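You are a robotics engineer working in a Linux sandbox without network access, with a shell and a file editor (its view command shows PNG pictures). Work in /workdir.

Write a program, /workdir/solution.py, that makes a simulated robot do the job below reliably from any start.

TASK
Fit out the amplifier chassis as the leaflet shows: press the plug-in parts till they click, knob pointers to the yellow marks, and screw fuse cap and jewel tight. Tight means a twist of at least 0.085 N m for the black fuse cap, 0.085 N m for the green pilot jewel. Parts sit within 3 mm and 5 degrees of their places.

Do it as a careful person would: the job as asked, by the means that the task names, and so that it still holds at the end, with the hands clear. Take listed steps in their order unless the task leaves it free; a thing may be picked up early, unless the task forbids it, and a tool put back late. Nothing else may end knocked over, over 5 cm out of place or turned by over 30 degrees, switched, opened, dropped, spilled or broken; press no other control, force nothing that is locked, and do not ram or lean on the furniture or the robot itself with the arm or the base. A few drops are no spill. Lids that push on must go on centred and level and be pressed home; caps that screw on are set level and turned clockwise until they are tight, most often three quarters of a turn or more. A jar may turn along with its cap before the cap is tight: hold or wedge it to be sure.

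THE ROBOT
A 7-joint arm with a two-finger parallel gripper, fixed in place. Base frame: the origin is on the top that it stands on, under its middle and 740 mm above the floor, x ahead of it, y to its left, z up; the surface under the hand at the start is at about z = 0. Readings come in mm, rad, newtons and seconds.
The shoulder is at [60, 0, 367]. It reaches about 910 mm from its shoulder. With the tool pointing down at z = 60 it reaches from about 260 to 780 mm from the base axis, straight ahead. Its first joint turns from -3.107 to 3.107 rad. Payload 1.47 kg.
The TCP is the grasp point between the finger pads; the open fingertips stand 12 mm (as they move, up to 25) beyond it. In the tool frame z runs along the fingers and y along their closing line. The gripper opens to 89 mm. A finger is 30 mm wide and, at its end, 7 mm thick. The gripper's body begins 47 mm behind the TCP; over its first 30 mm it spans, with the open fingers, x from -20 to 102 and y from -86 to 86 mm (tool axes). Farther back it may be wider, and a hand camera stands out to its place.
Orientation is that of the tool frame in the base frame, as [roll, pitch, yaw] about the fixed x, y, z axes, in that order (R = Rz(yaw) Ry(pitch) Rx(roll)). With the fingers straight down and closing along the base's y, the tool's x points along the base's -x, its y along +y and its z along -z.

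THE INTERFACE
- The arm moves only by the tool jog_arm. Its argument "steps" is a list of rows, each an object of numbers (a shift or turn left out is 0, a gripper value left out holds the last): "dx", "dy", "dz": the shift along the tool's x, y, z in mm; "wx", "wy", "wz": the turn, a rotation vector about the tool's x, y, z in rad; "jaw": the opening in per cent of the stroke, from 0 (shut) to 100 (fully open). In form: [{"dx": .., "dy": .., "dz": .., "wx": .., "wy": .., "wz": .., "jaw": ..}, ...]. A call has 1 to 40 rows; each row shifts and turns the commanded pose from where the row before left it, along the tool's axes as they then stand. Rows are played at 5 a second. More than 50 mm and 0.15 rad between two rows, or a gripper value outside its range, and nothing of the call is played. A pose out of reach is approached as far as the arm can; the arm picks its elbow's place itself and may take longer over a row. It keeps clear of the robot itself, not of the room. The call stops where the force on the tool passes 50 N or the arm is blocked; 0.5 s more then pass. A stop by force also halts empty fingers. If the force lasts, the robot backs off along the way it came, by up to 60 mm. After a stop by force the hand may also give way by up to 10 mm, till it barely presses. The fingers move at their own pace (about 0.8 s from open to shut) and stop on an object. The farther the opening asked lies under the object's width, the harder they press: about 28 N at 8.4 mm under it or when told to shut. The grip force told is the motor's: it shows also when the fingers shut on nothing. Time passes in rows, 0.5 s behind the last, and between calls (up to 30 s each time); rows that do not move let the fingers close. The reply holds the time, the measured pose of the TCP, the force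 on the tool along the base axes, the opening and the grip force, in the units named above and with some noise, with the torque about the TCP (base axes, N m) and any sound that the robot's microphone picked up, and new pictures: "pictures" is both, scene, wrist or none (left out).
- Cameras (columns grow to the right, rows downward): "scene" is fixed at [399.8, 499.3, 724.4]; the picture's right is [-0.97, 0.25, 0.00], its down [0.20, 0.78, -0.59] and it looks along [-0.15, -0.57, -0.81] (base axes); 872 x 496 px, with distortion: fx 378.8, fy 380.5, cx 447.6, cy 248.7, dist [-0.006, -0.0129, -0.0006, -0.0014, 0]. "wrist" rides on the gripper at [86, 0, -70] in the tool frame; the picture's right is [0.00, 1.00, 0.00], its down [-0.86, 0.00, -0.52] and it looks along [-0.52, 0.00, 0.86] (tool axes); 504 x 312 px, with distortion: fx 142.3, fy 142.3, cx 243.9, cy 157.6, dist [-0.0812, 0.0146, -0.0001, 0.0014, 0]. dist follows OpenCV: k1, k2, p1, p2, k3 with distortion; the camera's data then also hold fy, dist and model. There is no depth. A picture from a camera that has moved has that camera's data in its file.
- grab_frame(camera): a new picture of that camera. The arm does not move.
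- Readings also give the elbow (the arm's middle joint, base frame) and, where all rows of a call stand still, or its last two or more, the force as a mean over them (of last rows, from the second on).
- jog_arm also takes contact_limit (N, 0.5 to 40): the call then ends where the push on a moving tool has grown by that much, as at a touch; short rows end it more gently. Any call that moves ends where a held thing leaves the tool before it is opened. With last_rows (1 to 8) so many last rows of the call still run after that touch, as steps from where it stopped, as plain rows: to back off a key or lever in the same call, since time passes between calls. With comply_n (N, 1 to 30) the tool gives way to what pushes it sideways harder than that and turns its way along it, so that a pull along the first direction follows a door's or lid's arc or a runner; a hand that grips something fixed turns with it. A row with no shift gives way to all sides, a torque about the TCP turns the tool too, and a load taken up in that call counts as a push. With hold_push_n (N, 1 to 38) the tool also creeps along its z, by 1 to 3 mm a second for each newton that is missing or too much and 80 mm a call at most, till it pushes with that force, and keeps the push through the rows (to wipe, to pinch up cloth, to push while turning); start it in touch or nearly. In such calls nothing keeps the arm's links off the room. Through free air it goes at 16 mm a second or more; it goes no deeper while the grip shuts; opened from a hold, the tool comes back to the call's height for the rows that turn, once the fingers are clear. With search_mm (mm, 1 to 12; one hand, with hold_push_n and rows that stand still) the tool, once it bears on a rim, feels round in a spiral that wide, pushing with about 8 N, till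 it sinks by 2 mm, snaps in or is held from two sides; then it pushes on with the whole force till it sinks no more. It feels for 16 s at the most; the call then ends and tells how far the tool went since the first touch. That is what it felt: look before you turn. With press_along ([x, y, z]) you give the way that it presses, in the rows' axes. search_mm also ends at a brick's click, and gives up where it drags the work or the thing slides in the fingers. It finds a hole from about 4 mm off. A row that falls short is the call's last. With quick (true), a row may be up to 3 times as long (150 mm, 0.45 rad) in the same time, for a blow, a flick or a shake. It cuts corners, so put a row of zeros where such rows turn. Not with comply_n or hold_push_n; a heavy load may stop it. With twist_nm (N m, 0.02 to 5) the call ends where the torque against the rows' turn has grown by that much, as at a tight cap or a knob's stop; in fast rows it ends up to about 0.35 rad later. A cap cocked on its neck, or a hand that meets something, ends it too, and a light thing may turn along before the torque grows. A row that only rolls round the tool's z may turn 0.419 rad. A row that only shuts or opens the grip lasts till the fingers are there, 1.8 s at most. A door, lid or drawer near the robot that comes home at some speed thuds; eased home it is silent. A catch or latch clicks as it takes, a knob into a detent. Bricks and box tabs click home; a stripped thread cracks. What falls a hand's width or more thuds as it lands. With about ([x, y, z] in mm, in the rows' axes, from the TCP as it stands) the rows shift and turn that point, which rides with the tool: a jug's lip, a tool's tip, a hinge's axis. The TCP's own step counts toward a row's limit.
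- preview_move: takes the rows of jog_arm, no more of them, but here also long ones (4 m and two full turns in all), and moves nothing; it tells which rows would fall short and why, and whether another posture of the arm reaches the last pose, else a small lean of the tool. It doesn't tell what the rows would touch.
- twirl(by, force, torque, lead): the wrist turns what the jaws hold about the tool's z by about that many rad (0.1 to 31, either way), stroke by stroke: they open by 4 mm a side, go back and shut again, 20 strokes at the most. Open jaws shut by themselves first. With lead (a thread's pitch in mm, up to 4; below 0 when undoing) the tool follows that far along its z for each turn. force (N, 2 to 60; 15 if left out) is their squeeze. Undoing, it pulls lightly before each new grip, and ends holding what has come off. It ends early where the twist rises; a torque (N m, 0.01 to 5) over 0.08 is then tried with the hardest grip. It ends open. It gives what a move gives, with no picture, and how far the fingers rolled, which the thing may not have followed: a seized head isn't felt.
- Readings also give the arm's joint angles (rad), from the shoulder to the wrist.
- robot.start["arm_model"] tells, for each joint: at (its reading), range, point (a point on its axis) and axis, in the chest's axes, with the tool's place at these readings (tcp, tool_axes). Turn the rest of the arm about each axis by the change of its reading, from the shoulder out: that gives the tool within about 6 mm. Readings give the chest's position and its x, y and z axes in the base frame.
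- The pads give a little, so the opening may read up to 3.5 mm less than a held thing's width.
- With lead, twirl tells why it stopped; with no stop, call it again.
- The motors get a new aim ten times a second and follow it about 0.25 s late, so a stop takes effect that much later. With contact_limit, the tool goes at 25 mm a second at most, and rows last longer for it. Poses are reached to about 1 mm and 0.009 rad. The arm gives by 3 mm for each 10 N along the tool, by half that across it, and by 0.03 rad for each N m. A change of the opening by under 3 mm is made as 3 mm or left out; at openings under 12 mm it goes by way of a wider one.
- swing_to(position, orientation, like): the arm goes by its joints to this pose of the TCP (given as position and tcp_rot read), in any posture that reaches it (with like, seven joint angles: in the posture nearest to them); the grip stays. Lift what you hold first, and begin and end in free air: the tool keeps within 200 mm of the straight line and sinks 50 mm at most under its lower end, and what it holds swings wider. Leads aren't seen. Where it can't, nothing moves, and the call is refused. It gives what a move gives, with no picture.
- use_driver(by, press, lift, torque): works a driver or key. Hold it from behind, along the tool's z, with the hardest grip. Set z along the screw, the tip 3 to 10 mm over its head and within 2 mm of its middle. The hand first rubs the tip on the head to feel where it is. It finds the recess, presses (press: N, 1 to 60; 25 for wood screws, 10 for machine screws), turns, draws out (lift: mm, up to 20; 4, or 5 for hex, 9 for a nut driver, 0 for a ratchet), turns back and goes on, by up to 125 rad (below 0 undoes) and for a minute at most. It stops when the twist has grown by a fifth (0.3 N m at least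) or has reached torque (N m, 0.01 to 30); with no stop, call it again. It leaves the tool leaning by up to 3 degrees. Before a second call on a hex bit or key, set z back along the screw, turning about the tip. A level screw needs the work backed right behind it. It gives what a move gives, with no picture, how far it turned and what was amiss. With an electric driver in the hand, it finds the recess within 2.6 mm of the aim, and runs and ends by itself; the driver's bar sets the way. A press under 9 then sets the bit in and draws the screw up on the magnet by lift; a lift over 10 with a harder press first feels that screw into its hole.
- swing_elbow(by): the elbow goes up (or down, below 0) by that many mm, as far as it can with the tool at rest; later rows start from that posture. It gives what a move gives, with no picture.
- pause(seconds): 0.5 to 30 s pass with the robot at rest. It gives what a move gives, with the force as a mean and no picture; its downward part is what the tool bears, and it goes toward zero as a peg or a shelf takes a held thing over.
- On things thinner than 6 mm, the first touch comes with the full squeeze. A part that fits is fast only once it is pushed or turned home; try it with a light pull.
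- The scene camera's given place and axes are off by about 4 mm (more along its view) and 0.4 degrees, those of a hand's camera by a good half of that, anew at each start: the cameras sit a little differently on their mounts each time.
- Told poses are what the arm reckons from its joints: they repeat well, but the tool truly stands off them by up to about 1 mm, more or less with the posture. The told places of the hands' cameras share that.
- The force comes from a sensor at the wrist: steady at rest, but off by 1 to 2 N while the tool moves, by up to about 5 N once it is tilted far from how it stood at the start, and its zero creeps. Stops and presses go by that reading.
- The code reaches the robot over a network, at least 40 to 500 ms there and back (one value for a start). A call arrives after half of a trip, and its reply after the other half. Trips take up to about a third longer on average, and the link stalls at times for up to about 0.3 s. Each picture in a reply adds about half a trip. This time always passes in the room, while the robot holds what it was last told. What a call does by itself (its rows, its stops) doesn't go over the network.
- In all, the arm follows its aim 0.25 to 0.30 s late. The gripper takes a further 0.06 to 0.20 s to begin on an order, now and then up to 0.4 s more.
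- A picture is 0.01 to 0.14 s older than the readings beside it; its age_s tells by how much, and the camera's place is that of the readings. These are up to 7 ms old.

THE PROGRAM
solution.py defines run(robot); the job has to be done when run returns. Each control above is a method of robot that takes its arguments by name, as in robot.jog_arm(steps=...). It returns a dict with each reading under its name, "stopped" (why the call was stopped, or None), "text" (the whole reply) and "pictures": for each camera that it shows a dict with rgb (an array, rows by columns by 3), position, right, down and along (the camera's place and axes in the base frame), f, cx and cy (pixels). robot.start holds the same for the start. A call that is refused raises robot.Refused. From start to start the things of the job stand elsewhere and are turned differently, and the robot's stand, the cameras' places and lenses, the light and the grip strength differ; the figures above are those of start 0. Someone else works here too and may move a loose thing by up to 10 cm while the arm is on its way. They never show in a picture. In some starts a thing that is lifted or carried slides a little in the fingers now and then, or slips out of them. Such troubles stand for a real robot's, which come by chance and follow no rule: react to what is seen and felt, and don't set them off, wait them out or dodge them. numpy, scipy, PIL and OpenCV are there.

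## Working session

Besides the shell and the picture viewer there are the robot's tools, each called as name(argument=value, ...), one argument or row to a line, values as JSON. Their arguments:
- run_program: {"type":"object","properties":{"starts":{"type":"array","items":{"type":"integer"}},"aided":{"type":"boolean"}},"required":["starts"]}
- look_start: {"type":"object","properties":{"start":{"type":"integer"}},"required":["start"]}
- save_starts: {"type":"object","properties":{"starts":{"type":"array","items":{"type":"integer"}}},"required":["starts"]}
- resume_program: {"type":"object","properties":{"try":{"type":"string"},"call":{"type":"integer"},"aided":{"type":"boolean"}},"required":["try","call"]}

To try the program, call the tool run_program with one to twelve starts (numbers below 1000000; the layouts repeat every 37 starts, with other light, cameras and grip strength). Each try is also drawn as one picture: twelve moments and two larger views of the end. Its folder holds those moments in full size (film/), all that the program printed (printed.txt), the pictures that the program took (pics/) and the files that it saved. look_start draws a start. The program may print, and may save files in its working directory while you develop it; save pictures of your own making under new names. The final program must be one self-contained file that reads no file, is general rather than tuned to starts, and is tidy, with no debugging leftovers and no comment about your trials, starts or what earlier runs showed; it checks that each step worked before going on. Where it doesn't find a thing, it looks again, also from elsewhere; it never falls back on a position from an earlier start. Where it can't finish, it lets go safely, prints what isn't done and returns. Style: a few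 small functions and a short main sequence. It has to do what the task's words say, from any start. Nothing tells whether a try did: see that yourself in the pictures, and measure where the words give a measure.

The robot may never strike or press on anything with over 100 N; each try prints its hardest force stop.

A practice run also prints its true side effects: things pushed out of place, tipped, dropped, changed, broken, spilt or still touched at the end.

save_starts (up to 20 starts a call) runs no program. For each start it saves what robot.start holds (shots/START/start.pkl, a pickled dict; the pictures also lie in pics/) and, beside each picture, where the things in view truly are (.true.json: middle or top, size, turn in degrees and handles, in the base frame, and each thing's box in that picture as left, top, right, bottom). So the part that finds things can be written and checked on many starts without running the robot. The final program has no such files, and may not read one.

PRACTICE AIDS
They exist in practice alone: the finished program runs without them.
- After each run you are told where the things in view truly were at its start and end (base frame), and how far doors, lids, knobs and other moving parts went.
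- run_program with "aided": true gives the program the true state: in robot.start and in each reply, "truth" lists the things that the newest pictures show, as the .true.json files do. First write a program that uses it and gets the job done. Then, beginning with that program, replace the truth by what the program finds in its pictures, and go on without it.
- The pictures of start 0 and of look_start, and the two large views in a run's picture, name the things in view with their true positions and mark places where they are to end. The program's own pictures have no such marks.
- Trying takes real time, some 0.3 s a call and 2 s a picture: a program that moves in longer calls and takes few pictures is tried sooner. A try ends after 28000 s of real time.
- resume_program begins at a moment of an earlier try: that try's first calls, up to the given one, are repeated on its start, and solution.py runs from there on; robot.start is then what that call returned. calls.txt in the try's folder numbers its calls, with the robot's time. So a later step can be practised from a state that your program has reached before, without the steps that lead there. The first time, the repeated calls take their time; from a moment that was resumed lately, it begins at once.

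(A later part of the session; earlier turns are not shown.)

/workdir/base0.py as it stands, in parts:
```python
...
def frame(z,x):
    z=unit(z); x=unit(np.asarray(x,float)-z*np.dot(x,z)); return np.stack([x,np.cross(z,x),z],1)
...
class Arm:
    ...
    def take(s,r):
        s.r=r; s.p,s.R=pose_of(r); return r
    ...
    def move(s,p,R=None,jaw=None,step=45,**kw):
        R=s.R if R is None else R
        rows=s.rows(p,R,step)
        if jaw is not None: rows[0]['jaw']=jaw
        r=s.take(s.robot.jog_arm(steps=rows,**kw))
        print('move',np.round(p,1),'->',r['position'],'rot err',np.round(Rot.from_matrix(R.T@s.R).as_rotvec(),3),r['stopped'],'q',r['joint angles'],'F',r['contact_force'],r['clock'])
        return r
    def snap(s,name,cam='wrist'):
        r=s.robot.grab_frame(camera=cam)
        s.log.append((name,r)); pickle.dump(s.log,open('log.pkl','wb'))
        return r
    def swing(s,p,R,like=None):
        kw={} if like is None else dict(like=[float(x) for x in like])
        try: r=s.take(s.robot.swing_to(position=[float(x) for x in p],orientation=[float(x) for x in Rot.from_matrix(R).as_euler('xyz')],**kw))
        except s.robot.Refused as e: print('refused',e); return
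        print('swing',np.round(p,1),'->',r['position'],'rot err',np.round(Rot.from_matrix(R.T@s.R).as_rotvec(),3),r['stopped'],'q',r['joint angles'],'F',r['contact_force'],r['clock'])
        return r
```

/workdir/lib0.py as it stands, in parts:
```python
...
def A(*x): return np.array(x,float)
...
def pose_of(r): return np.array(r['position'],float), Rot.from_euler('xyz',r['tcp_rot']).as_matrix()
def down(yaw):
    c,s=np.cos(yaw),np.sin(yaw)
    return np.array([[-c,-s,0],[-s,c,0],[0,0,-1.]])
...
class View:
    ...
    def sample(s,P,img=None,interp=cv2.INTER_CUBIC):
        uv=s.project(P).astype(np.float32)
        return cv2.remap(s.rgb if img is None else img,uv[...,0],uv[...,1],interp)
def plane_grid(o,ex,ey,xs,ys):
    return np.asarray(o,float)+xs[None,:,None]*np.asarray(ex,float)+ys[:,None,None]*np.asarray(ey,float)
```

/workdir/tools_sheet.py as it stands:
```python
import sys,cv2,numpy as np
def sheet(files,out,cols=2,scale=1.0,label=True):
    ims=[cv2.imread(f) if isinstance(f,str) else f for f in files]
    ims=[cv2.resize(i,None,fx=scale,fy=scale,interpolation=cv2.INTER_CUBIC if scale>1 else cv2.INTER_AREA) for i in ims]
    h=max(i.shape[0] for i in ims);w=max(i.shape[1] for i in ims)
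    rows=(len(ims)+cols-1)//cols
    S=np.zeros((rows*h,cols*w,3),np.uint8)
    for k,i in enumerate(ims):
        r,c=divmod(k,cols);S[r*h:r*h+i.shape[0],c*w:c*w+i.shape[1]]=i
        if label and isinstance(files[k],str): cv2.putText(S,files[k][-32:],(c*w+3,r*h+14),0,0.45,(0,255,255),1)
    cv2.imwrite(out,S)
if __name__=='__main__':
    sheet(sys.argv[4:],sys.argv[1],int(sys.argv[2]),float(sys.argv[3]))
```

View /workdir/v/a.png

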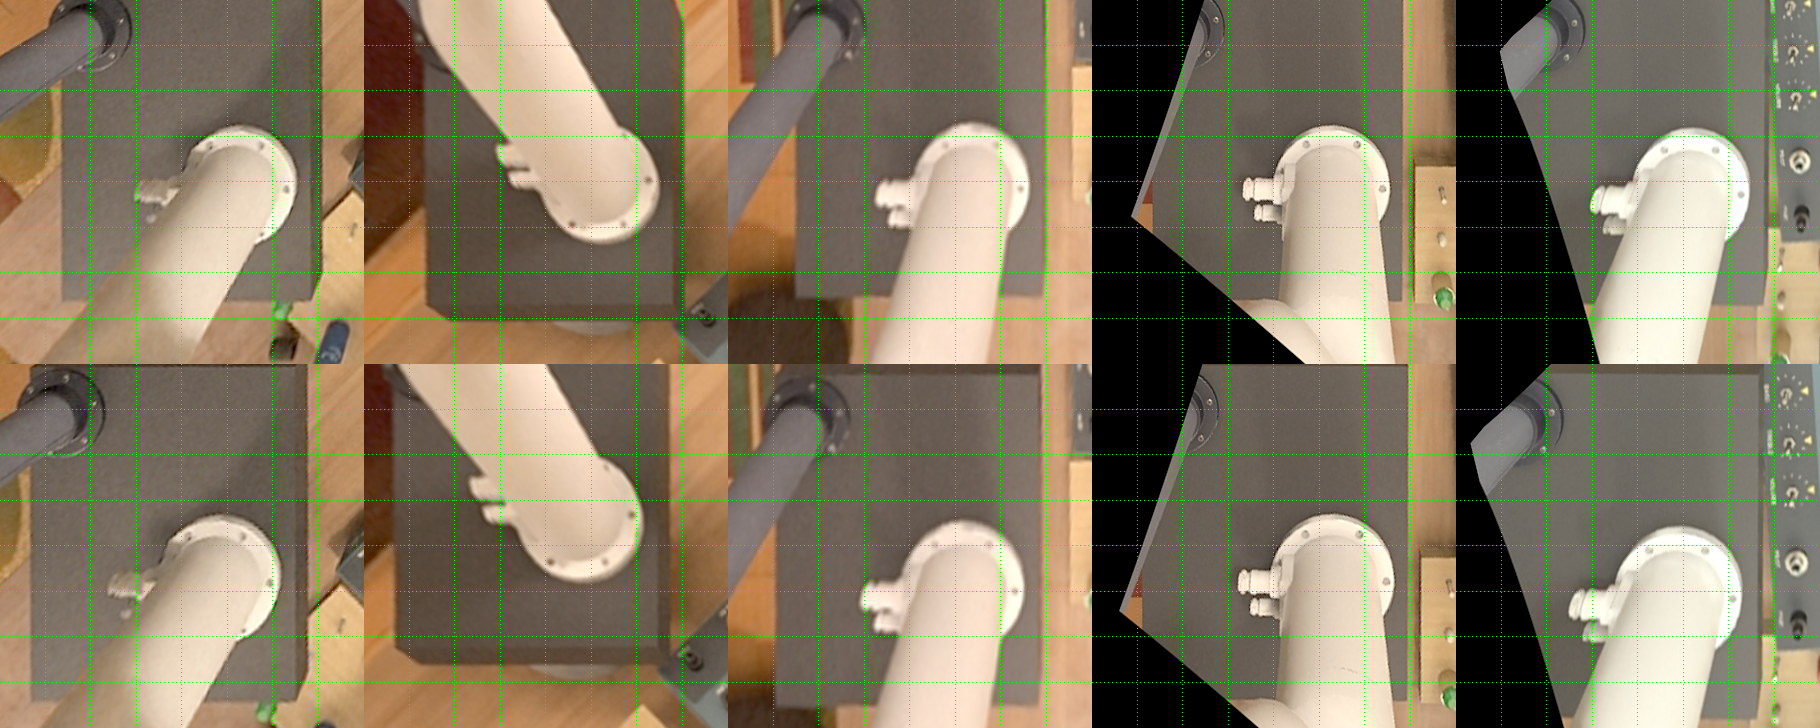

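```bash
cd /workdir; cat > kin0.py <<'E'
def wrap(a): return (a+np.pi)%(2*np.pi)-np.pi
def nrm(v): return v/np.maximum(np.linalg.norm(v,axis=-1,keepdims=True),1e-9)
def dot(a,b): return (a*b).sum(-1)
def rot_axis(i,a):
    c,s=np.cos(a),np.sin(a); R=np.zeros(np.shape(a)+(3,3)); j,k=(i+1)%3,(i+2)%3
    R[...,i,i]=1;R[...,j,j]=c;R[...,k,k]=c;R[...,k,j]=s;R[...,j,k]=-s
    return R
class Kin:
    def __init__(s,start):
        m=start['arm_model']; s.lo,s.hi=np.array(m['range']).T
        s.S=np.array(m['point'][1])+np.array(start['chest position'],float)
        s.up=A(52.5,0,293); s.fore=A(-77.5,0,342.5); s.hand=A(-76,0,247)
    def fk(s,q):
        q=np.asarray(q,float)
        R2=rot_axis(2,q[...,0])@rot_axis(1,q[...,1]); R3=R2@rot_axis(2,q[...,2]); E=s.S+R3@s.up
        R4=R3@rot_axis(1,q[...,3]); W=E+R4@s.fore
        R6=R4@rot_axis(2,q[...,4])@rot_axis(1,q[...,5])
        return W+R6@s.hand,R6@rot_axis(2,q[...,6]+np.pi),(R2,R3,E,R4,W,R6)
    def ik(s,p,R,q7=np.linspace(-3,3,61)):
        R6=R@rot_axis(2,-q7-np.pi); W=p-R6@s.hand; D=W-s.S; d=np.linalg.norm(D,axis=-1); u=D/d[:,None]
        l1,l2=np.linalg.norm(s.up),np.linalg.norm(s.fore)
        with np.errstate(invalid='ignore'):
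            q4=np.arccos((d*d-l1*l1-l2*l2)/(2*l1*l2))+np.arctan2(s.up[0],s.up[2])-np.arctan2(s.fore[0],s.fore[2])
            D4=s.fore+rot_axis(1,-q4)@s.up
            ux,uz=dot(u,R6[:,:,0]),dot(u,R6[:,:,2])
            spread=np.arccos(D4[:,2]/d/np.hypot(ux,uz))
        out=[]
        for sg in (1,-1):
            q6=wrap(-(np.arctan2(ux,uz)+sg*spread))
            R5=R6@rot_axis(1,-q6); D5=np.einsum('nij,ni->nj',R5,D)
            q5=wrap(np.arctan2(0,D4[:,0])-np.arctan2(D5[:,1],D5[:,0]))
            R3=R5@rot_axis(2,-q5)@rot_axis(1,-q4)
            q1=np.arctan2(R3[:,1,2],R3[:,0,2]);q2=np.arccos(np.clip(R3[:,2,2],-1,1));q3=np.arctan2(R3[:,2,1],-R3[:,2,0])
            out+=[np.stack([q1,q2,q3,q4,q5,q6,q7],1),np.stack([wrap(q1+np.pi),-q2,wrap(q3+np.pi),q4,q5,q6,q7],1)]
        q=np.concatenate(out)
        return q[((q>s.lo)&(q<s.hi)).all(1)]
    def margin(s,q): return np.minimum(q-s.lo,s.hi-q).min(-1)
E
cat base0.py kin0.py cam0.py > lib0.py; python3 - <<'E'
from lib0 import *
np.set_printoptions(precision=2,suppress=True,linewidth=170)
st=pickle.load(open('shots/6/start.pkl','rb'))
k=Kin(st)
print(k.fk(st['joint angles'])[:2],pose_of(st))
for p in (A(215,30,90),A(250,100,200),A(400,300,100)):
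    q=k.ik(p,down(np.pi),np.linspace(-3,3,21)); pp,RR,(R2,R3,E,R4,W,R6)=k.fk(q)
    print(p,len(q),np.abs(pp-p).max(),np.abs(RR-down(np.pi)).max())
    for i in np.where((E[:,2]>450)&(np.abs(q[:,2])<1.7))[0]: print('  ',q[i],E[i].round(),k.margin(q[i]).round(2))
E
```

```text
(array([412.1 , 338.93, 367.98]), array([[-1.,  0., -0.],
       [ 0.,  1., -0.],
       [ 0., -0., -1.]])) (array([412.8, 338.8, 369. ]), array([[-1.,  0., -0.],
       [ 0.,  1., -0.],
       [ 0., -0., -1.]]))
[215.  30.  90.] 24 2.2737367544323206e-13 9.538310440775605e-16
   [-1.1   1.2   1.47  3.05  1.5  -1.19 -1.2 ] [ 230. -222.  469.] 0.11
   [ 2.04 -1.2  -1.67  3.05  1.5  -1.19 -1.2 ] [ 230. -222.  469.] 0.11
   [-0.13  0.11  0.4   2.82  2.96 -0.23 -2.7 ] [141.  10. 653.] 0.09
   [-0.46  0.12  0.82  2.84  2.74 -0.23 -2.4 ] [141.   3. 654.] 0.31
   [-0.73  0.16  1.17  2.88  2.52 -0.25 -2.1 ] [141.  -7. 653.] 0.28
   [-0.92  0.21  1.43  2.92  2.29 -0.28 -1.8 ] [143. -23. 652.] 0.23
   [-1.04  0.32  1.59  2.98  2.03 -0.36 -1.5 ] [151. -51. 646.] 0.18
   [-1.08  0.82  1.55  3.05  1.64 -0.82 -1.2 ] [ 208. -164.  566.] 0.11
   [ 1.43  0.37 -1.62  3.   -1.96 -0.4   1.8 ] [126.  95. 641.] 0.16
   [ 1.34  0.23 -1.48  2.94 -2.23 -0.29  2.1 ] [127.  58. 651.] 0.22
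   [ 1.16  0.17 -1.25  2.89 -2.46 -0.26  2.4 ] [131.  41. 653.] 0.27
   [ 0.92  0.13 -0.92  2.85 -2.69 -0.24  2.7 ] [135.  30. 654.] 0.31
   [ 0.6   0.11 -0.52  2.82 -2.9  -0.23  3.  ] [138.  23. 653.] 0.05
   [ 2.11 -0.32 -1.55  2.98  2.03 -0.36 -1.5 ] [151. -51. 646.] 0.18
   [ 2.06 -0.82 -1.59  3.05  1.64 -0.82 -1.2 ] [ 208. -164.  566.] 0.11
   [-1.71 -0.37  1.53  3.   -1.96 -0.4   1.8 ] [126.  95. 641.] 0.16
   [-1.81 -0.23  1.66  2.94 -2.23 -0.29  2.1 ] [127.  58. 651.] 0.22
[250. 100. 200.] 33 2.2737367544323206e-13 1.127937887006882e-15
   [-0.44 -1.32  1.06  2.98  1.03  1.4  -0.3 ] [-171.  161.  464.] 0.18
   [-0.08 -0.95  0.71  3.03  0.67  1.03  0.  ] [-151.   52.  571.] 0.13
   [ 0.27 -0.81  0.28  3.06  0.26  0.89  0.3 ] [-116.  -34.  605.] 0.09
   [ 0.62 -0.8  -0.18  3.07 -0.17  0.87  0.6 ] [ -77. -108.  608.] 0.09
   [ 0.97 -0.9  -0.62  3.04 -0.58  0.99  0.9 ] [ -30. -185.  582.] 0.12
   [ 1.33 -1.21 -0.99  2.99 -0.95  1.29  1.2 ] [  40. -266.  498.] 0.17
   [-0.53 -0.22  0.88  2.6  -2.88 -0.7  -3.  ] [ 53.  51. 660.] 0.05
   [ 1.34 -0.19 -0.76  2.59  2.94 -0.69 -2.4 ] [ 91. -24. 662.] 0.11
   [ 1.75 -0.33 -1.06  2.62  2.71 -0.74 -2.1 ] [117. -62. 652.] 0.35
   [ 1.95 -0.53 -1.16  2.66  2.47 -0.84 -1.8 ] [ 153. -103.  630.] 0.5
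   [ 2.12 -0.82 -1.2   2.71  2.23 -1.04 -1.5 ] [ 206. -146.  581.] 0.45
   [ 2.29 -1.3  -1.23  2.77  1.98 -1.44 -1.2 ] [ 281. -175.  462.] 0.22
   [-1.18 -0.9   1.21  2.72 -2.17 -1.1   2.4 ] [ 23. 221. 563.] 0.44
   [-1.02 -0.59  1.17  2.67 -2.42 -0.87  2.7 ] [ 26. 149. 623.] 0.35
   [-0.83 -0.37  1.09  2.62 -2.65 -0.76  3.  ] [ 38.  94. 649.] 0.05
[400. 300. 100.] 22 5.115907697472721e-13 7.640032566343023e-16
   [ 1.82  0.8  -1.1   2.22  1.07  0.82  0.  ] [ 48. 232. 553.] 0.94
   [ 1.42  0.49 -0.66  2.28  0.59  0.55  0.3 ] [118. 168. 606.] 0.88
   [ 0.94  0.39 -0.2   2.3   0.17  0.46  0.6 ] [162. 121. 619.] 0.85
   [ 0.41  0.4   0.29  2.3  -0.24  0.47  0.9 ] [200.  78. 618.] 0.86
   [-0.06  0.52  0.74  2.27 -0.67  0.57  1.2 ] [242.  25. 601.] 0.89
   [-0.45  0.93  1.19  2.21 -1.18  0.93  1.5 ] [302. -62. 528.] 0.95
   [ 1.18  0.87 -0.72  1.69 -2.42 -0.86 -3.  ] [187. 218. 525.] 0.05
   [ 0.94  0.78 -0.34  1.65 -2.8  -0.77 -2.7 ] [216. 184. 541.] 0.26
   [ 0.48  0.79  0.39  1.65  2.75 -0.78 -2.1 ] [265. 128. 540.] 0.3
   [ 0.24  0.89  0.77  1.7   2.36 -0.88 -1.8 ] [296.  94. 522.] 0.69
   [ 1.42  1.13 -1.14  1.76 -1.98 -1.11  3.  ] [148. 264. 473.] 0.05
```

```bash
cd /workdir; cat > kin1.py <<'E'
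class Arm2(Arm):
    def __init__(s,robot):
        super().__init__(robot); s.k=Kin(robot.start)
    def posture(s,p,R,low=None):
        q=s.k.ik(np.asarray(p,float),R)
        E=s.k.fk(q)[2][2]
        c=-np.minimum(s.k.margin(q),.5)*3-E[:,2]/150+.15*np.abs(q-s.r['joint angles']).sum(1)
        if low is not None:
            ql=s.k.ik(np.asarray(low,float),R)
            c+=np.abs(q[:,None]-ql[None]).max(2).min(1)*2
        return q[np.argmin(c)]
    def look(s,x,y,z,R,name='x',hi=200):
        if s.p[2]<hi-5: s.move(A(s.p[0],s.p[1],hi))
        p=A(x,y,max(z,hi)); q=s.posture(p,R,A(x,y,z)); print('plan',q.round(2))
        if s.swing(p,R,q) is None: return
        s.move(A(x,y,z),R); s.snap(name)
E
cat > exp1.py <<'E'
def run(robot):
    a=Arm2(robot)
    t0=time.time()
    R=down(np.pi)
    for y in (310,210,110,30):
        a.look(215,y,90,R)
    for y in (30,110,210,310):
        a.look(280,y,125,R)
    a.look(260,470,110,R)
    a.look(350,470,110,R)
    a.look(200,470,110,R)
    a.look(130,500,60,R)
    a.look(400,480,110,R)
    a.look(430,640,40,R)
    a.look(260,-130,200,R)
    a.look(180,-130,65,R)
    a.look(220,-130,100,R)
    a.look(320,-130,125,R)
    a.look(260,-272,90,R)
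    print(time.time()-t0)
E
cat base0.py kin0.py kin1.py exp1.py > solution.py
```

```text
(no output)
```

run_program(
  starts=[6],
  aided=true,
)

```text
start 6: the program crashed; ended at 78 s after 52 calls; force stops 0; side effects: none; picture: runs/008_start6/film.png
truly, at the start (base frame, mm): amplifier chassis middle [312.0, 175.0, 51.0], turned -87.0 degrees; blue filter capacitor middle [308.0, -56.0, 49.0], turned -33.0 degrees; blue filter capacitor middle [240.0, -281.0, 31.0], turned 150.0 degrees; white cartridge fuse middle [197.0, -73.0, 21.0], turned -90.0 degrees; black-based output valve middle [382.0, -73.0, 53.0], turned -90.0 degrees; black-based output valve middle [382.0, -130.0, 53.0], turned -90.0 degrees; brown-based rectifier valve middle [320.0, -272.0, 18.0], turned -113.0 degrees; preamp valve middle [449.0, 465.0, 11.0], turned 29.0 degrees; screening can middle [476.0, 641.0, 14.0], turned 26.0 degrees; preamp valve middle [318.0, 490.0, 41.0], turned -90.0 degrees; screening can middle [382.0, 490.0, 50.0], turned -90.0 degrees; preamp valve middle [318.0, 433.0, 41.0], turned -90.0 degrees; screening can middle [382.0, 433.0, 50.0], turned -90.0 degrees; cream pointer knob middle [257.0, 547.0, 28.0], turned -55.0 degrees; cream pointer knob middle [215.0, 489.0, 28.0], turned -47.0 degrees; cream pointer knob middle [125.0, 554.0, 10.0], turned -72.0 degrees
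truly, at the end (base frame, mm): amplifier chassis middle [312.0, 175.0, 51.0], turned -87.0 degrees; blue filter capacitor middle [308.0, -56.0, 49.0], turned -33.0 degrees; blue filter capacitor middle [240.0, -281.0, 31.0], turned 150.0 degrees; white cartridge fuse middle [197.0, -73.0, 21.0], turned -90.0 degrees; black-based output valve middle [382.0, -73.0, 53.0], turned -90.0 degrees; black-based output valve middle [382.0, -130.0, 53.0], turned -90.0 degrees; brown-based rectifier valve middle [320.0, -272.0, 18.0], turned -113.0 degrees; preamp valve middle [449.0, 465.0, 11.0], turned 29.0 degrees; screening can middle [476.0, 641.0, 14.0], turned 26.0 degrees; preamp valve middle [318.0, 490.0, 41.0], turned -90.0 degrees; screening can middle [382.0, 490.0, 50.0], turned -90.0 degrees; preamp valve middle [318.0, 433.0, 41.0], turned -90.0 degrees; screening can middle [382.0, 433.0, 50.0], turned -90.0 degrees; cream pointer knob middle [257.0, 547.0, 28.0], turned -55.0 degrees; cream pointer knob middle [215.0, 489.0, 28.0], turned -47.0 degrees; cream pointer knob middle [125.0, 554.0, 10.0], turned -72.0 degrees
  0.27  0.46  2.13 -0.17  0.78  1.4 ]
swing [200. 470. 200.] -> [200.2, 469.8, 199.6] rot err [ 0.001 -0.    -0.003] None q [0.848, 0.265, 0.447, 2.131, -0.162, 0.777, 1.395] F [-0.1, 0.1, 0.1] 61.9
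move [200. 470. 110.] -> [199.4, 470.1, 111.1] rot err [-0.002 -0.     0.003] None q [0.911, 0.466, 0.365, 2.154, -0.3, 0.571, 1.499] F [-0.2, 0.0, 0.2] 63.9
move [199.4 470.1 200. ] -> [200.0, 470.0, 199.6] rot err [ 0.002  0.    -0.   ] None q [0.85, 0.265, 0.445, 2.131, -0.162, 0.777, 1.401] F [-0.4, -0.1, 0.1] 65.5
plan [ 0.9   0.33  0.56  2.07 -0.24  0.8   1.6 ]
swing [130. 500. 200.] -> [129.6, 500.0, 200.7] rot err [-0.002 -0.     0.003] None q [0.92, 0.326, 0.538, 2.066, -0.23, 0.81, 1.6] F [0.0, 0.1, 0.2] 66.7
move [130. 500.  60.] -> [130.5, 500.1, 59.4] rot err [ 0.002 -0.    -0.003] None q [1.052, 0.642, 0.361, 2.068, -0.454, 0.504, 1.744] F [-0.3, -0.2, 0.3] 68.4
move [130.5 500.1 200. ] -> [130.1, 500.9, 200.4] rot err [0. 0. 0.] None q [0.932, 0.325, 0.525, 2.068, -0.225, 0.801, 1.587] F [-0.2, -0.1, -0.1] 70.5
plan [ 0.66  0.56  0.35  1.69 -0.23  0.93  1.1 ]
swing [400. 480. 200.] -> [398.7, 480.8, 200.1] rot err [-0.001  0.002  0.002] None q [0.654, 0.557, 0.361, 1.693, -0.236, 0.934, 1.108] F [-0.1, 0.0, 0.1] 72.9
move [400. 480. 110.] -> [401.1, 479.5, 110.0] rot err [-0.001  0.002  0.003] None q [0.686, 0.714, 0.305, 1.719, -0.293, 0.754, 1.141] F [-0.2, 0.1, 0.0] 75.1
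move [401.1 479.5 200. ] -> [402.0, 479.2, 199.6] rot err [0. 0. 0.] None q [0.66, 0.559, 0.347, 1.689, -0.227, 0.934, 1.098] F [-0.2, 0.0, 0.2] 77.5
Traceback (most recent call last):
  File "solution.py", line 112, in run
    a.look(430,640,40,R)
    ~~~~~~^^^^^^^^^^^^^^
  File "solution.py", line 96, in look
    p=A(x,y,max(z,hi)); q=s.posture(p,R,A(x,y,z)); print('plan',q.round(2))
                          ~~~~~~~~~^^^^^^^^^^^^^^
  File "solution.py", line 92, in posture
    c+=np.abs(q[:,None]-ql[None]).max(2).min(1)*2
       ~~~~~~~~~~~~~~~~~~~~~~~~~~~~~~~~~~~~~^^^
ValueError: zero-size array to reduction operation minimum which has no identity
```

```bash
cd /workdir; cut -c1-170 runs/008_start6/printed.txt | head -24; python3 - <<'E'
import pickle,cv2,numpy as np
from tools_sheet import sheet
L=pickle.load(open('runs/008_start6/log.pkl','rb'))
seen={}
for n,r in L:
    for t in r['truth']: seen[(t['name'],tuple(t['centre']))]=t
for k in sorted(seen):
    if not any(w in k[0] for w in('valve','knob','can','capac')) or 'block' in k[0]: print(seen[k])
ims=[r['pictures']['wrist']['rgb'][0:230,70:420,::-1].copy() for n,r in L]
print(len(ims))
sheet([ims[i] for i in (0,1,2,3,4,6)],'v/a.png',2,2.6)
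sheet([ims[i] for i in (8,9,10,11,12,13)],'v/b.png',2,2.6)
sheet(ims[15:],'v/c.png',2,2.6)
E
```

```text
plan [ 1.08 -0.19  0.03  2.66  0.01  0.68  1.1 ]
swing [215. 310. 200.] -> [215.2, 310.1, 200.2] rot err [-0.002  0.002  0.   ] None q [1.031, -0.194, 0.079, 2.655, 0.021, 0.681, 1.093] F [0.0, 0.1, 0.1] 4.8
move [215. 310.  90.] -> [214.2, 310.2, 89.5] rot err [-0.004  0.    -0.002] None q [1.014, 0.182, 0.084, 2.688, -0.063, 0.276, 1.155] F [0.0, 0.3, 0.3] 6.2
move [214.2 310.2 200. ] -> [214.5, 308.9, 200.4] rot err [ 0.007 -0.     0.002] None q [0.993, -0.201, 0.117, 2.662, 0.038, 0.677, 1.075] F [-0.2, 0.0, 0.2] 7.9
plan [ 0.88 -0.54  0.06  2.93  0.05  0.75  0.9 ]
swing [215. 210. 200.] -> [214.5, 209.5, 199.9] rot err [ 0.006 -0.003  0.   ] None q [0.864, -0.541, 0.08, 2.934, 0.068, 0.745, 0.881] F [-0.1, 0.2, 0.0] 9.3
move [215. 210.  90.] -> [215.8, 210.0, 90.3] rot err [-0.01   0.002 -0.002] None q [0.796, -0.012, 0.134, 2.974, -0.028, 0.185, 0.956] F [0.3, -0.2, 0.0] 10.7
move [215.8 210.  200. ] -> [215.5, 209.0, 199.8] rot err [0.006 0.005 0.   ] None q [0.827, -0.543, 0.127, 2.934, 0.086, 0.747, 0.873] F [0.0, 0.0, 0.1] 12.5
plan [ 1.92 -0.53 -0.99  2.73  2.53 -0.82 -1.7 ]
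swing [215. 110. 200.] -> [214.9, 110.4, 200.0] rot err [-0.     0.001 -0.002] None q [1.922, -0.527, -0.993, 2.733, 2.524, -0.817, -1.693] F [0.2, 0.0, -0.1] 17.5
move [215. 110.  90.] -> [214.8, 110.2, 89.7] rot err [ 0.001 -0.002 -0.002] None q [2.852, -0.278, -1.962, 2.813, 2.272, -0.335, -1.426] F [0.1, 0.2, -0.2] 18.9
move [214.8 110.2 200. ] -> [214.9, 109.8, 200.2] rot err [ 0.003 -0.    -0.   ] None q [1.883, -0.504, -0.976, 2.726, 2.557, -0.803, -1.744] F [0.0, 0.1, -0.3] 20.7
plan [ 1.43 -0.66 -0.86  2.85  2.49 -0.87 -2.  ]
swing [215.  30. 200.] -> [215.0, 29.3, 200.1] rot err [ 0.004 -0.003 -0.002] None q [1.44, -0.67, -0.874, 2.85, 2.482, -0.88, -1.998] F [0.0, 0.2, 0.0] 22.2
move [215.  30.  90.] -> [215.2, 30.0, 89.8] rot err [-0.004 -0.002 -0.002] None q [2.243, -0.215, -1.719, 2.927, 2.274, -0.283, -1.775] F [-0.2, 0.0, 0.0] 23.7
move [215.2  30.  200. ] -> [214.2, 29.8, 200.0] rot err [-0.     0.004  0.   ] None q [1.389, -0.627, -0.833, 2.847, 2.522, -0.852, -2.042] F [0.2, 0.0, -0.2] 25.5
plan [ 1.62 -0.49 -1.19  2.62  2.5  -0.82 -2.2 ]
swing [280.  30. 200.] -> [280.4, 29.8, 199.8] rot err [ 0.004 -0.    -0.003] None q [1.618, -0.492, -1.196, 2.623, 2.501, -0.82, -2.21] F [0.0, 0.0, 0.0] 26.9
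move [280.  30. 125.] -> [279.5, 29.4, 125.3] rot err [-0.004 -0.003  0.005] None q [2.108, -0.354, -1.737, 2.676, 2.395, -0.532, -2.101] F [0.1, -0.1, 0.3] 28.2
move [279.5  29.4 200. ] -> [279.5, 30.0, 199.3] rot err [0.    0.003 0.   ] None q [1.585, -0.436, -1.178, 2.618, 2.555, -0.792, -2.257] F [0.2, -0.4, -0.4] 29.7
plan [ 2.09 -0.47 -1.35  2.54  2.49 -0.83 -1.9 ]
swing [280. 110. 200.] -> [280.1, 110.1, 199.7] rot err [0.002 0.    0.003] None q [2.103, -0.504, -1.347, 2.546, 2.461, -0.843, -1.857] F [0.2, -0.2, 0.2] 31.3
move [280. 110. 125.] -> [279.8, 109.6, 125.5] rot err [-0.004  0.001 -0.007] None q [2.498, -0.461, -1.78, 2.615, 2.272, -0.611, -1.684] F [0.2, -0.2, 0.4] 32.6
move [279.8 109.6 200. ] -> [279.8, 109.9, 200.2] rot err [-0.    -0.     0.002] None q [2.096, -0.482, -1.344, 2.543, 2.48, -0.834, -1.883] F [0.2, -0.1, 0.0] 34.2
{'name': 'amplifier chassis', 'centre': [312.0, 175.0, 51.0], 'size': [380.0, 200.0, 102.0], 'yaw': -87.0, 'tilt': 0, 'foot_top_z': [0.0, 102.0]}
{'name': 'white cartridge fuse', 'centre': [197.0, -73.0, 21.0], 'size': [6.0, 6.0, 32.0], 'yaw': -90.0, 'tilt': 0, 'foot_top_z': [5.0, 37.0]}
13Traceback (most recent call last):
  File "<stdin>", line 12, in <module>
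IndexError: list index out of range
```

View /workdir/v/a.png

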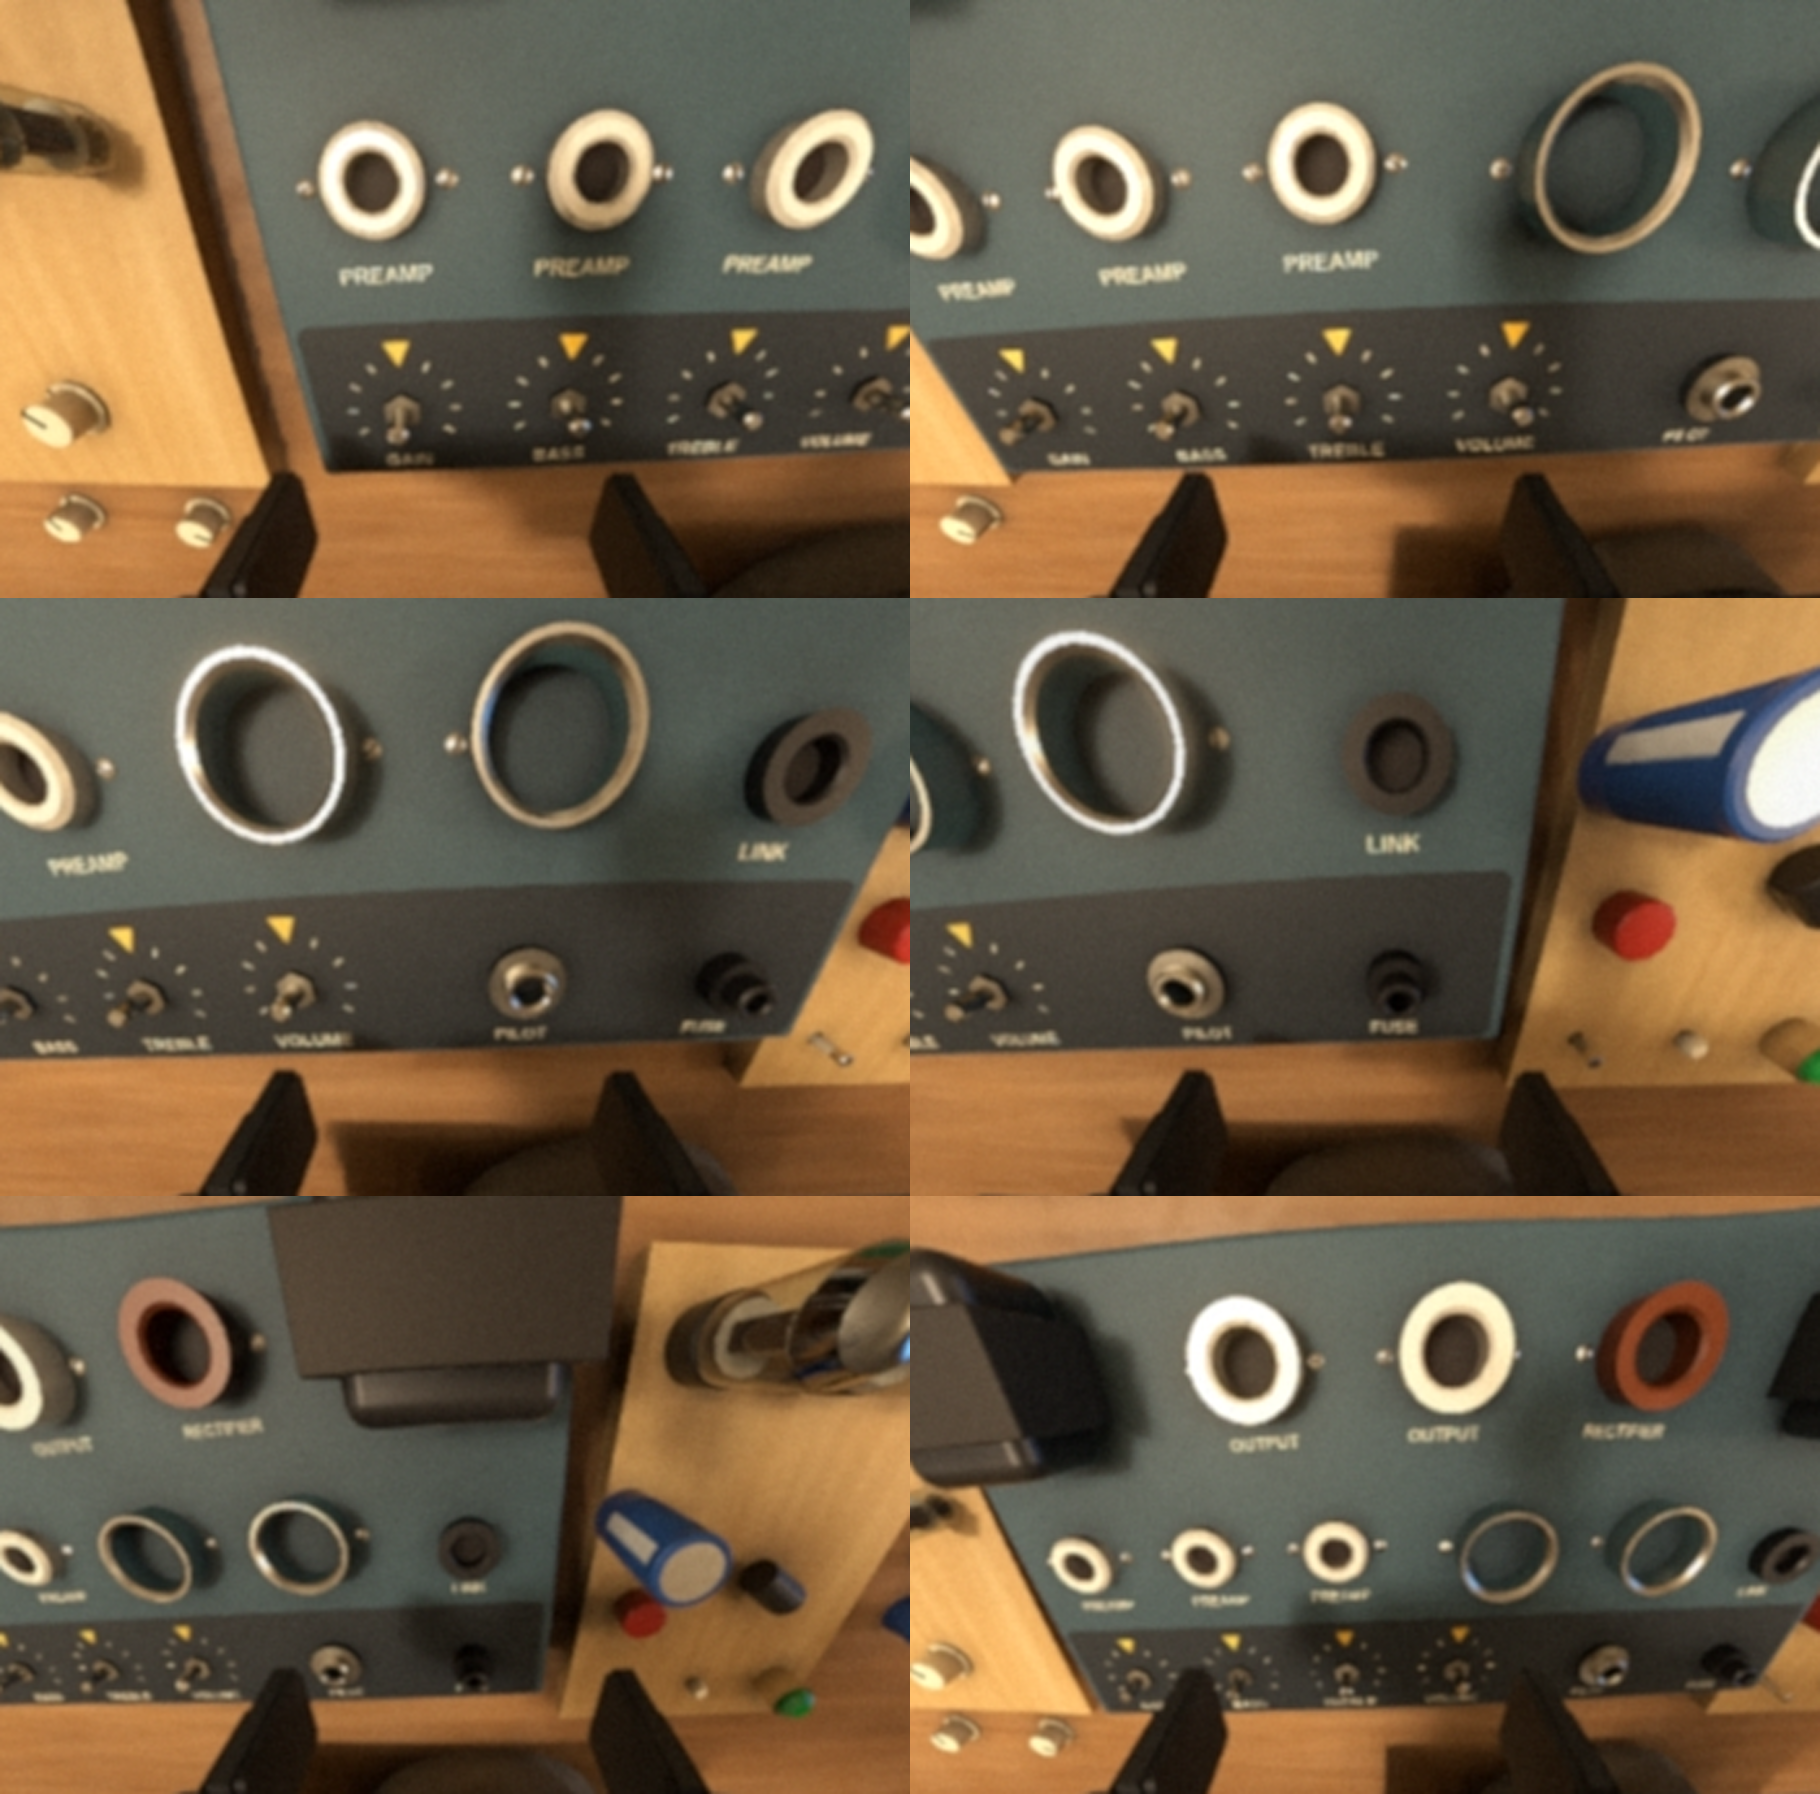

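```bash
cd /workdir; cat > exp1.py <<'E'
def run(robot):
    a=Arm2(robot)
    R=down(np.pi)
    a.look(260,-130,200,R)
    a.look(180,-130,65,R)
    a.look(220,-130,100,R)
    a.look(320,-130,125,R)
    a.look(260,-272,90,R)
    a.move(A(260,-272,250))
    a.look(350,200,350,R)
    v=robot.start['pictures']['scene']; c=np.array(v['position']); al=np.array(v['along']); dn=np.array(v['down']); rt=np.array(v['right'])
    p=c+al*330+dn*60
    for name,x in (('face',-al),('side',rt),('side',-rt)):
        R=frame(dn,x)
        q=a.k.ik(p,R)
        print(name,len(q))
        if not len(q): continue
        if a.swing(p,R,a.posture(p,R)) is None: continue
        for j in ((100,45,15) if name=='face' else (45,)):
            a.take(robot.jog_arm(steps=[dict(jaw=j)]+[{}]*3)); a.snap((name,a.p,a.R,a.r['opening']),'scene'); a.snap((name,a.p,a.R,a.r['opening']))
E
cat base0.py kin0.py kin1.py exp1.py > solution.py
```

```text
(no output)
```

run_program(
  starts=[6],
  aided=true,
)

```text
start 6: the program ran to its end; ended at 59 s after 40 calls; force stops 0; side effects: none; picture: runs/009_start6/film.png
truly, at the start (base frame, mm): amplifier chassis middle [312.0, 175.0, 51.0], turned -87.0 degrees; blue filter capacitor middle [308.0, -56.0, 49.0], turned -33.0 degrees; blue filter capacitor middle [240.0, -281.0, 31.0], turned 150.0 degrees; white cartridge fuse middle [197.0, -73.0, 21.0], turned -90.0 degrees; black-based output valve middle [382.0, -73.0, 53.0], turned -90.0 degrees; black-based output valve middle [382.0, -130.0, 53.0], turned -90.0 degrees; brown-based rectifier valve middle [320.0, -272.0, 18.0], turned -113.0 degrees; preamp valve middle [449.0, 465.0, 11.0], turned 29.0 degrees; screening can middle [476.0, 641.0, 14.0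], turned 26.0 degrees; preamp valve middle [318.0, 490.0, 41.0], turned -90.0 degrees; screening can middle [382.0, 490.0, 50.0], turned -90.0 degrees; preamp valve middle [318.0, 433.0, 41.0], turned -90.0 degrees; screening can middle [382.0, 433.0, 50.0], turned -90.0 degrees; cream pointer knob middle [257.0, 547.0, 28.0], turned -55.0 degrees; cream pointer knob middle [215.0, 489.0, 28.0], turned -47.0 degrees; cream pointer knob middle [125.0, 554.0, 10.0], turned -72.0 degrees
truly, at the end (base frame, mm): amplifier chassis middle [312.0, 175.0, 51.0], turned -87.0 degrees; blue filter capacitor middle [308.0, -56.0, 49.0], turned -33.0 degrees; blue filter capacitor middle [240.0, -281.0, 31.0], turned 150.0 degrees; white cartridge fuse middle [197.0, -73.0, 21.0], turned -90.0 degrees; black-based output valve middle [382.0, -73.0, 53.0], turned -90.0 degrees; black-based output valve middle [382.0, -130.0, 53.0], turned -90.0 degrees; brown-based rectifier valve middle [320.0, -272.0, 18.0], turned -113.0 degrees; preamp valve middle [449.0, 465.0, 11.0], turned 29.0 degrees; screening can middle [476.0, 641.0, 14.0], turned 26.0 degrees; preamp valve middle [318.0, 490.0, 41.0], turned -90.0 degrees; screening can middle [382.0, 490.0, 50.0], turned -90.0 degrees; screening can middle [382.0, 433.0, 50.0], turned -90.0 degrees; cream pointer knob middle [257.0, 547.0, 28.0], turned -55.0 degrees; cream pointer knob middle [215.0, 489.0, 28.0], turned -47.0 degrees; cream pointer knob middle [125.0, 554.0, 10.0], turned -72.0 degrees; cream pointer knob middle [126.0, 464.0, 10.0], turned 153.0 degrees
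.19 -1.09 -2.6 ]
swing [ 220. -130.  200.] -> [220.5, -129.7, 200.1] rot err [-0.001  0.    -0.   ] None q [0.953, -0.887, -1.18, 2.745, 2.196, -1.082, -2.604] F [-0.1, 0.0, 0.2] 11.0
move [ 220. -130.  100.] -> [219.2, -130.2, 100.3] rot err [ 0.002 -0.    -0.   ] None q [1.248, -0.696, -1.644, 2.845, 1.847, -0.724, -2.349] F [0.0, -0.3, 0.3] 12.4
move [ 219.2 -130.2  200. ] -> [218.9, -130.1, 199.4] rot err [-0.002  0.004 -0.002] None q [0.932, -0.869, -1.171, 2.751, 2.204, -1.063, -2.621] F [0.0, 0.0, 0.0] 14.2
plan [ 1.42 -0.75 -1.5   2.42  2.23 -1.02 -2.6 ]
swing [ 320. -130.  200.] -> [320.3, -130.3, 200.0] rot err [ 0.004 -0.003  0.   ] None q [1.424, -0.773, -1.496, 2.423, 2.21, -1.044, -2.585] F [0.1, 0.0, -0.1] 15.7
move [ 320. -130.  125.] -> [319.8, -129.7, 125.0] rot err [-0.006  0.002  0.   ] None q [1.604, -0.773, -1.759, 2.499, 2.004, -0.864, -2.421] F [0.2, 0.1, 0.1] 16.9
move [ 319.8 -129.7  200. ] -> [319.7, -130.4, 200.3] rot err [-0.003  0.003  0.   ] None q [1.412, -0.759, -1.482, 2.436, 2.204, -1.031, -2.574] F [-0.3, 0.1, 0.0] 18.5
plan [ 1.66  0.26 -2.58  2.68  0.22  0.69 -1.1 ]
swing [ 260. -272.  200.] -> [259.5, -272.2, 200.4] rot err [-0.001 -0.001 -0.   ] None q [1.564, 0.279, -2.477, 2.679, 0.264, 0.703, -1.134] F [0.3, 0.3, 0.1] 22.0
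move [ 260. -272.   90.] -> [260.7, -271.8, 89.0] rot err [ 0.002 -0.    -0.   ] None q [1.532, -0.209, -2.557, 2.704, -0.412, 0.288, -0.637] F [-0.6, -0.4, 0.3] 23.4
move [ 260. -272.  250.] -> [259.8, -271.1, 251.4] rot err [ 0.     0.002 -0.   ] None q [1.527, 0.438, -2.477, 2.611, 0.34, 0.913, -1.21] F [0.0, 0.0, -0.2] 25.5
plan [ 0.88 -0.43 -0.24  2.38 -0.11  1.18  0.7 ]
swing [350. 200. 350.] -> [350.1, 199.9, 350.1] rot err [0.002 0.002 0.002] None q [0.843, -0.426, -0.209, 2.377, -0.093, 1.18, 0.688] F [0.1, -0.1, 0.1] 29.3
move [350. 200. 350.] -> [349.9, 199.9, 349.7] rot err [ 0.002 -0.    -0.   ] None q [0.845, -0.424, -0.211, 2.379, -0.093, 1.182, 0.688] F [0.3, -0.1, -0.1] 30.3
face 85
swing [144.1 471.4 422.5] -> [143.8, 471.8, 422.9] rot err [-0.003  0.001 -0.   ] None q [0.562, 0.152, 0.405, 1.883, 0.958, 1.595, -2.1] F [1.5, -0.9, 0.1] 34.8
side 73
swing [144.1 471.4 422.5] -> [144.2, 471.1, 422.1] rot err [-0.001 -0.003 -0.004] None q [0.675, 0.145, 0.281, 1.885, 0.972, 1.607, 2.601] F [1.5, -0.8, 0.0] 49.1
side 80
swing [144.1 471.4 422.5] -> [143.9, 471.5, 422.4] rot err [-0.003 -0.005  0.003] None q [0.272, 0.185, 0.728, 1.883, 0.908, 1.553, -0.496] F [1.2, -0.9, 0.0] 56.3
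```

```bash
cd /workdir; python3 - <<'E'
from lib0 import *
from tools_sheet import sheet
L=pickle.load(open('runs/009_start6/log.pkl','rb'))
seen={}
for n,r in L:
    for t in r['truth']: seen[(t['name'],tuple(t['centre']))]=t
for k in sorted(seen):
    if not any(w in k[0] for w in('valve','knob','can','capac')) or 'block' in k[0]: print(seen[k])
ims=[r['pictures']['wrist']['rgb'][0:230,70:420,::-1].copy() for n,r in L[:5]]
L2=pickle.load(open('runs/008_start6/log.pkl','rb'))
im2=[r['pictures']['wrist']['rgb'][0:230,70:420,::-1].copy() for n,r in L2]
sheet(ims[1:]+[im2[8],im2[12]],'v/a.png',2,2.6)
out=[]
for n,r in L[5:]:
    if 'scene' not in r['pictures']: continue
    v=View(r['pictures']['scene']); name,p,R,o=n; print(name,o)
    im=v.sample(plane_grid(p,R[:,1] if name=='face' else R[:,0],R[:,2],np.arange(-120,120,.4),np.arange(-170,40,.4)))[...,::-1].copy()
    im=(255*(im/255)**.5).astype(np.uint8)
    for t in range(0,600,50): im[::5,t]=(0,255,0)
    for t in range(25,525,50): im[t,::5]=(0,255,0)
    im[425,::2]=(0,0,255);im[::2,300]=(0,0,255)
    out.append(im)
sheet(out,'v/b.png',3,1)
E
```

```text
{'name': 'amplifier chassis', 'centre': [312.0, 175.0, 51.0], 'size': [380.0, 200.0, 102.0], 'yaw': -87.0, 'tilt': 0, 'foot_top_z': [0.0, 102.0]}
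{'name': 'red link plug', 'centre': [257.0, -73.0, 24.0], 'size': [24.0, 24.0, 25.0], 'yaw': -90.0, 'tilt': 0, 'foot_top_z': [11.0, 36.0]}
{'name': 'white cartridge fuse', 'centre': [197.0, -73.0, 21.0], 'size': [6.0, 6.0, 32.0], 'yaw': -90.0, 'tilt': 0, 'foot_top_z': [5.0, 37.0]}
face 88.7
face 39.7
face 13.6
side 39.7
side 39.7
```

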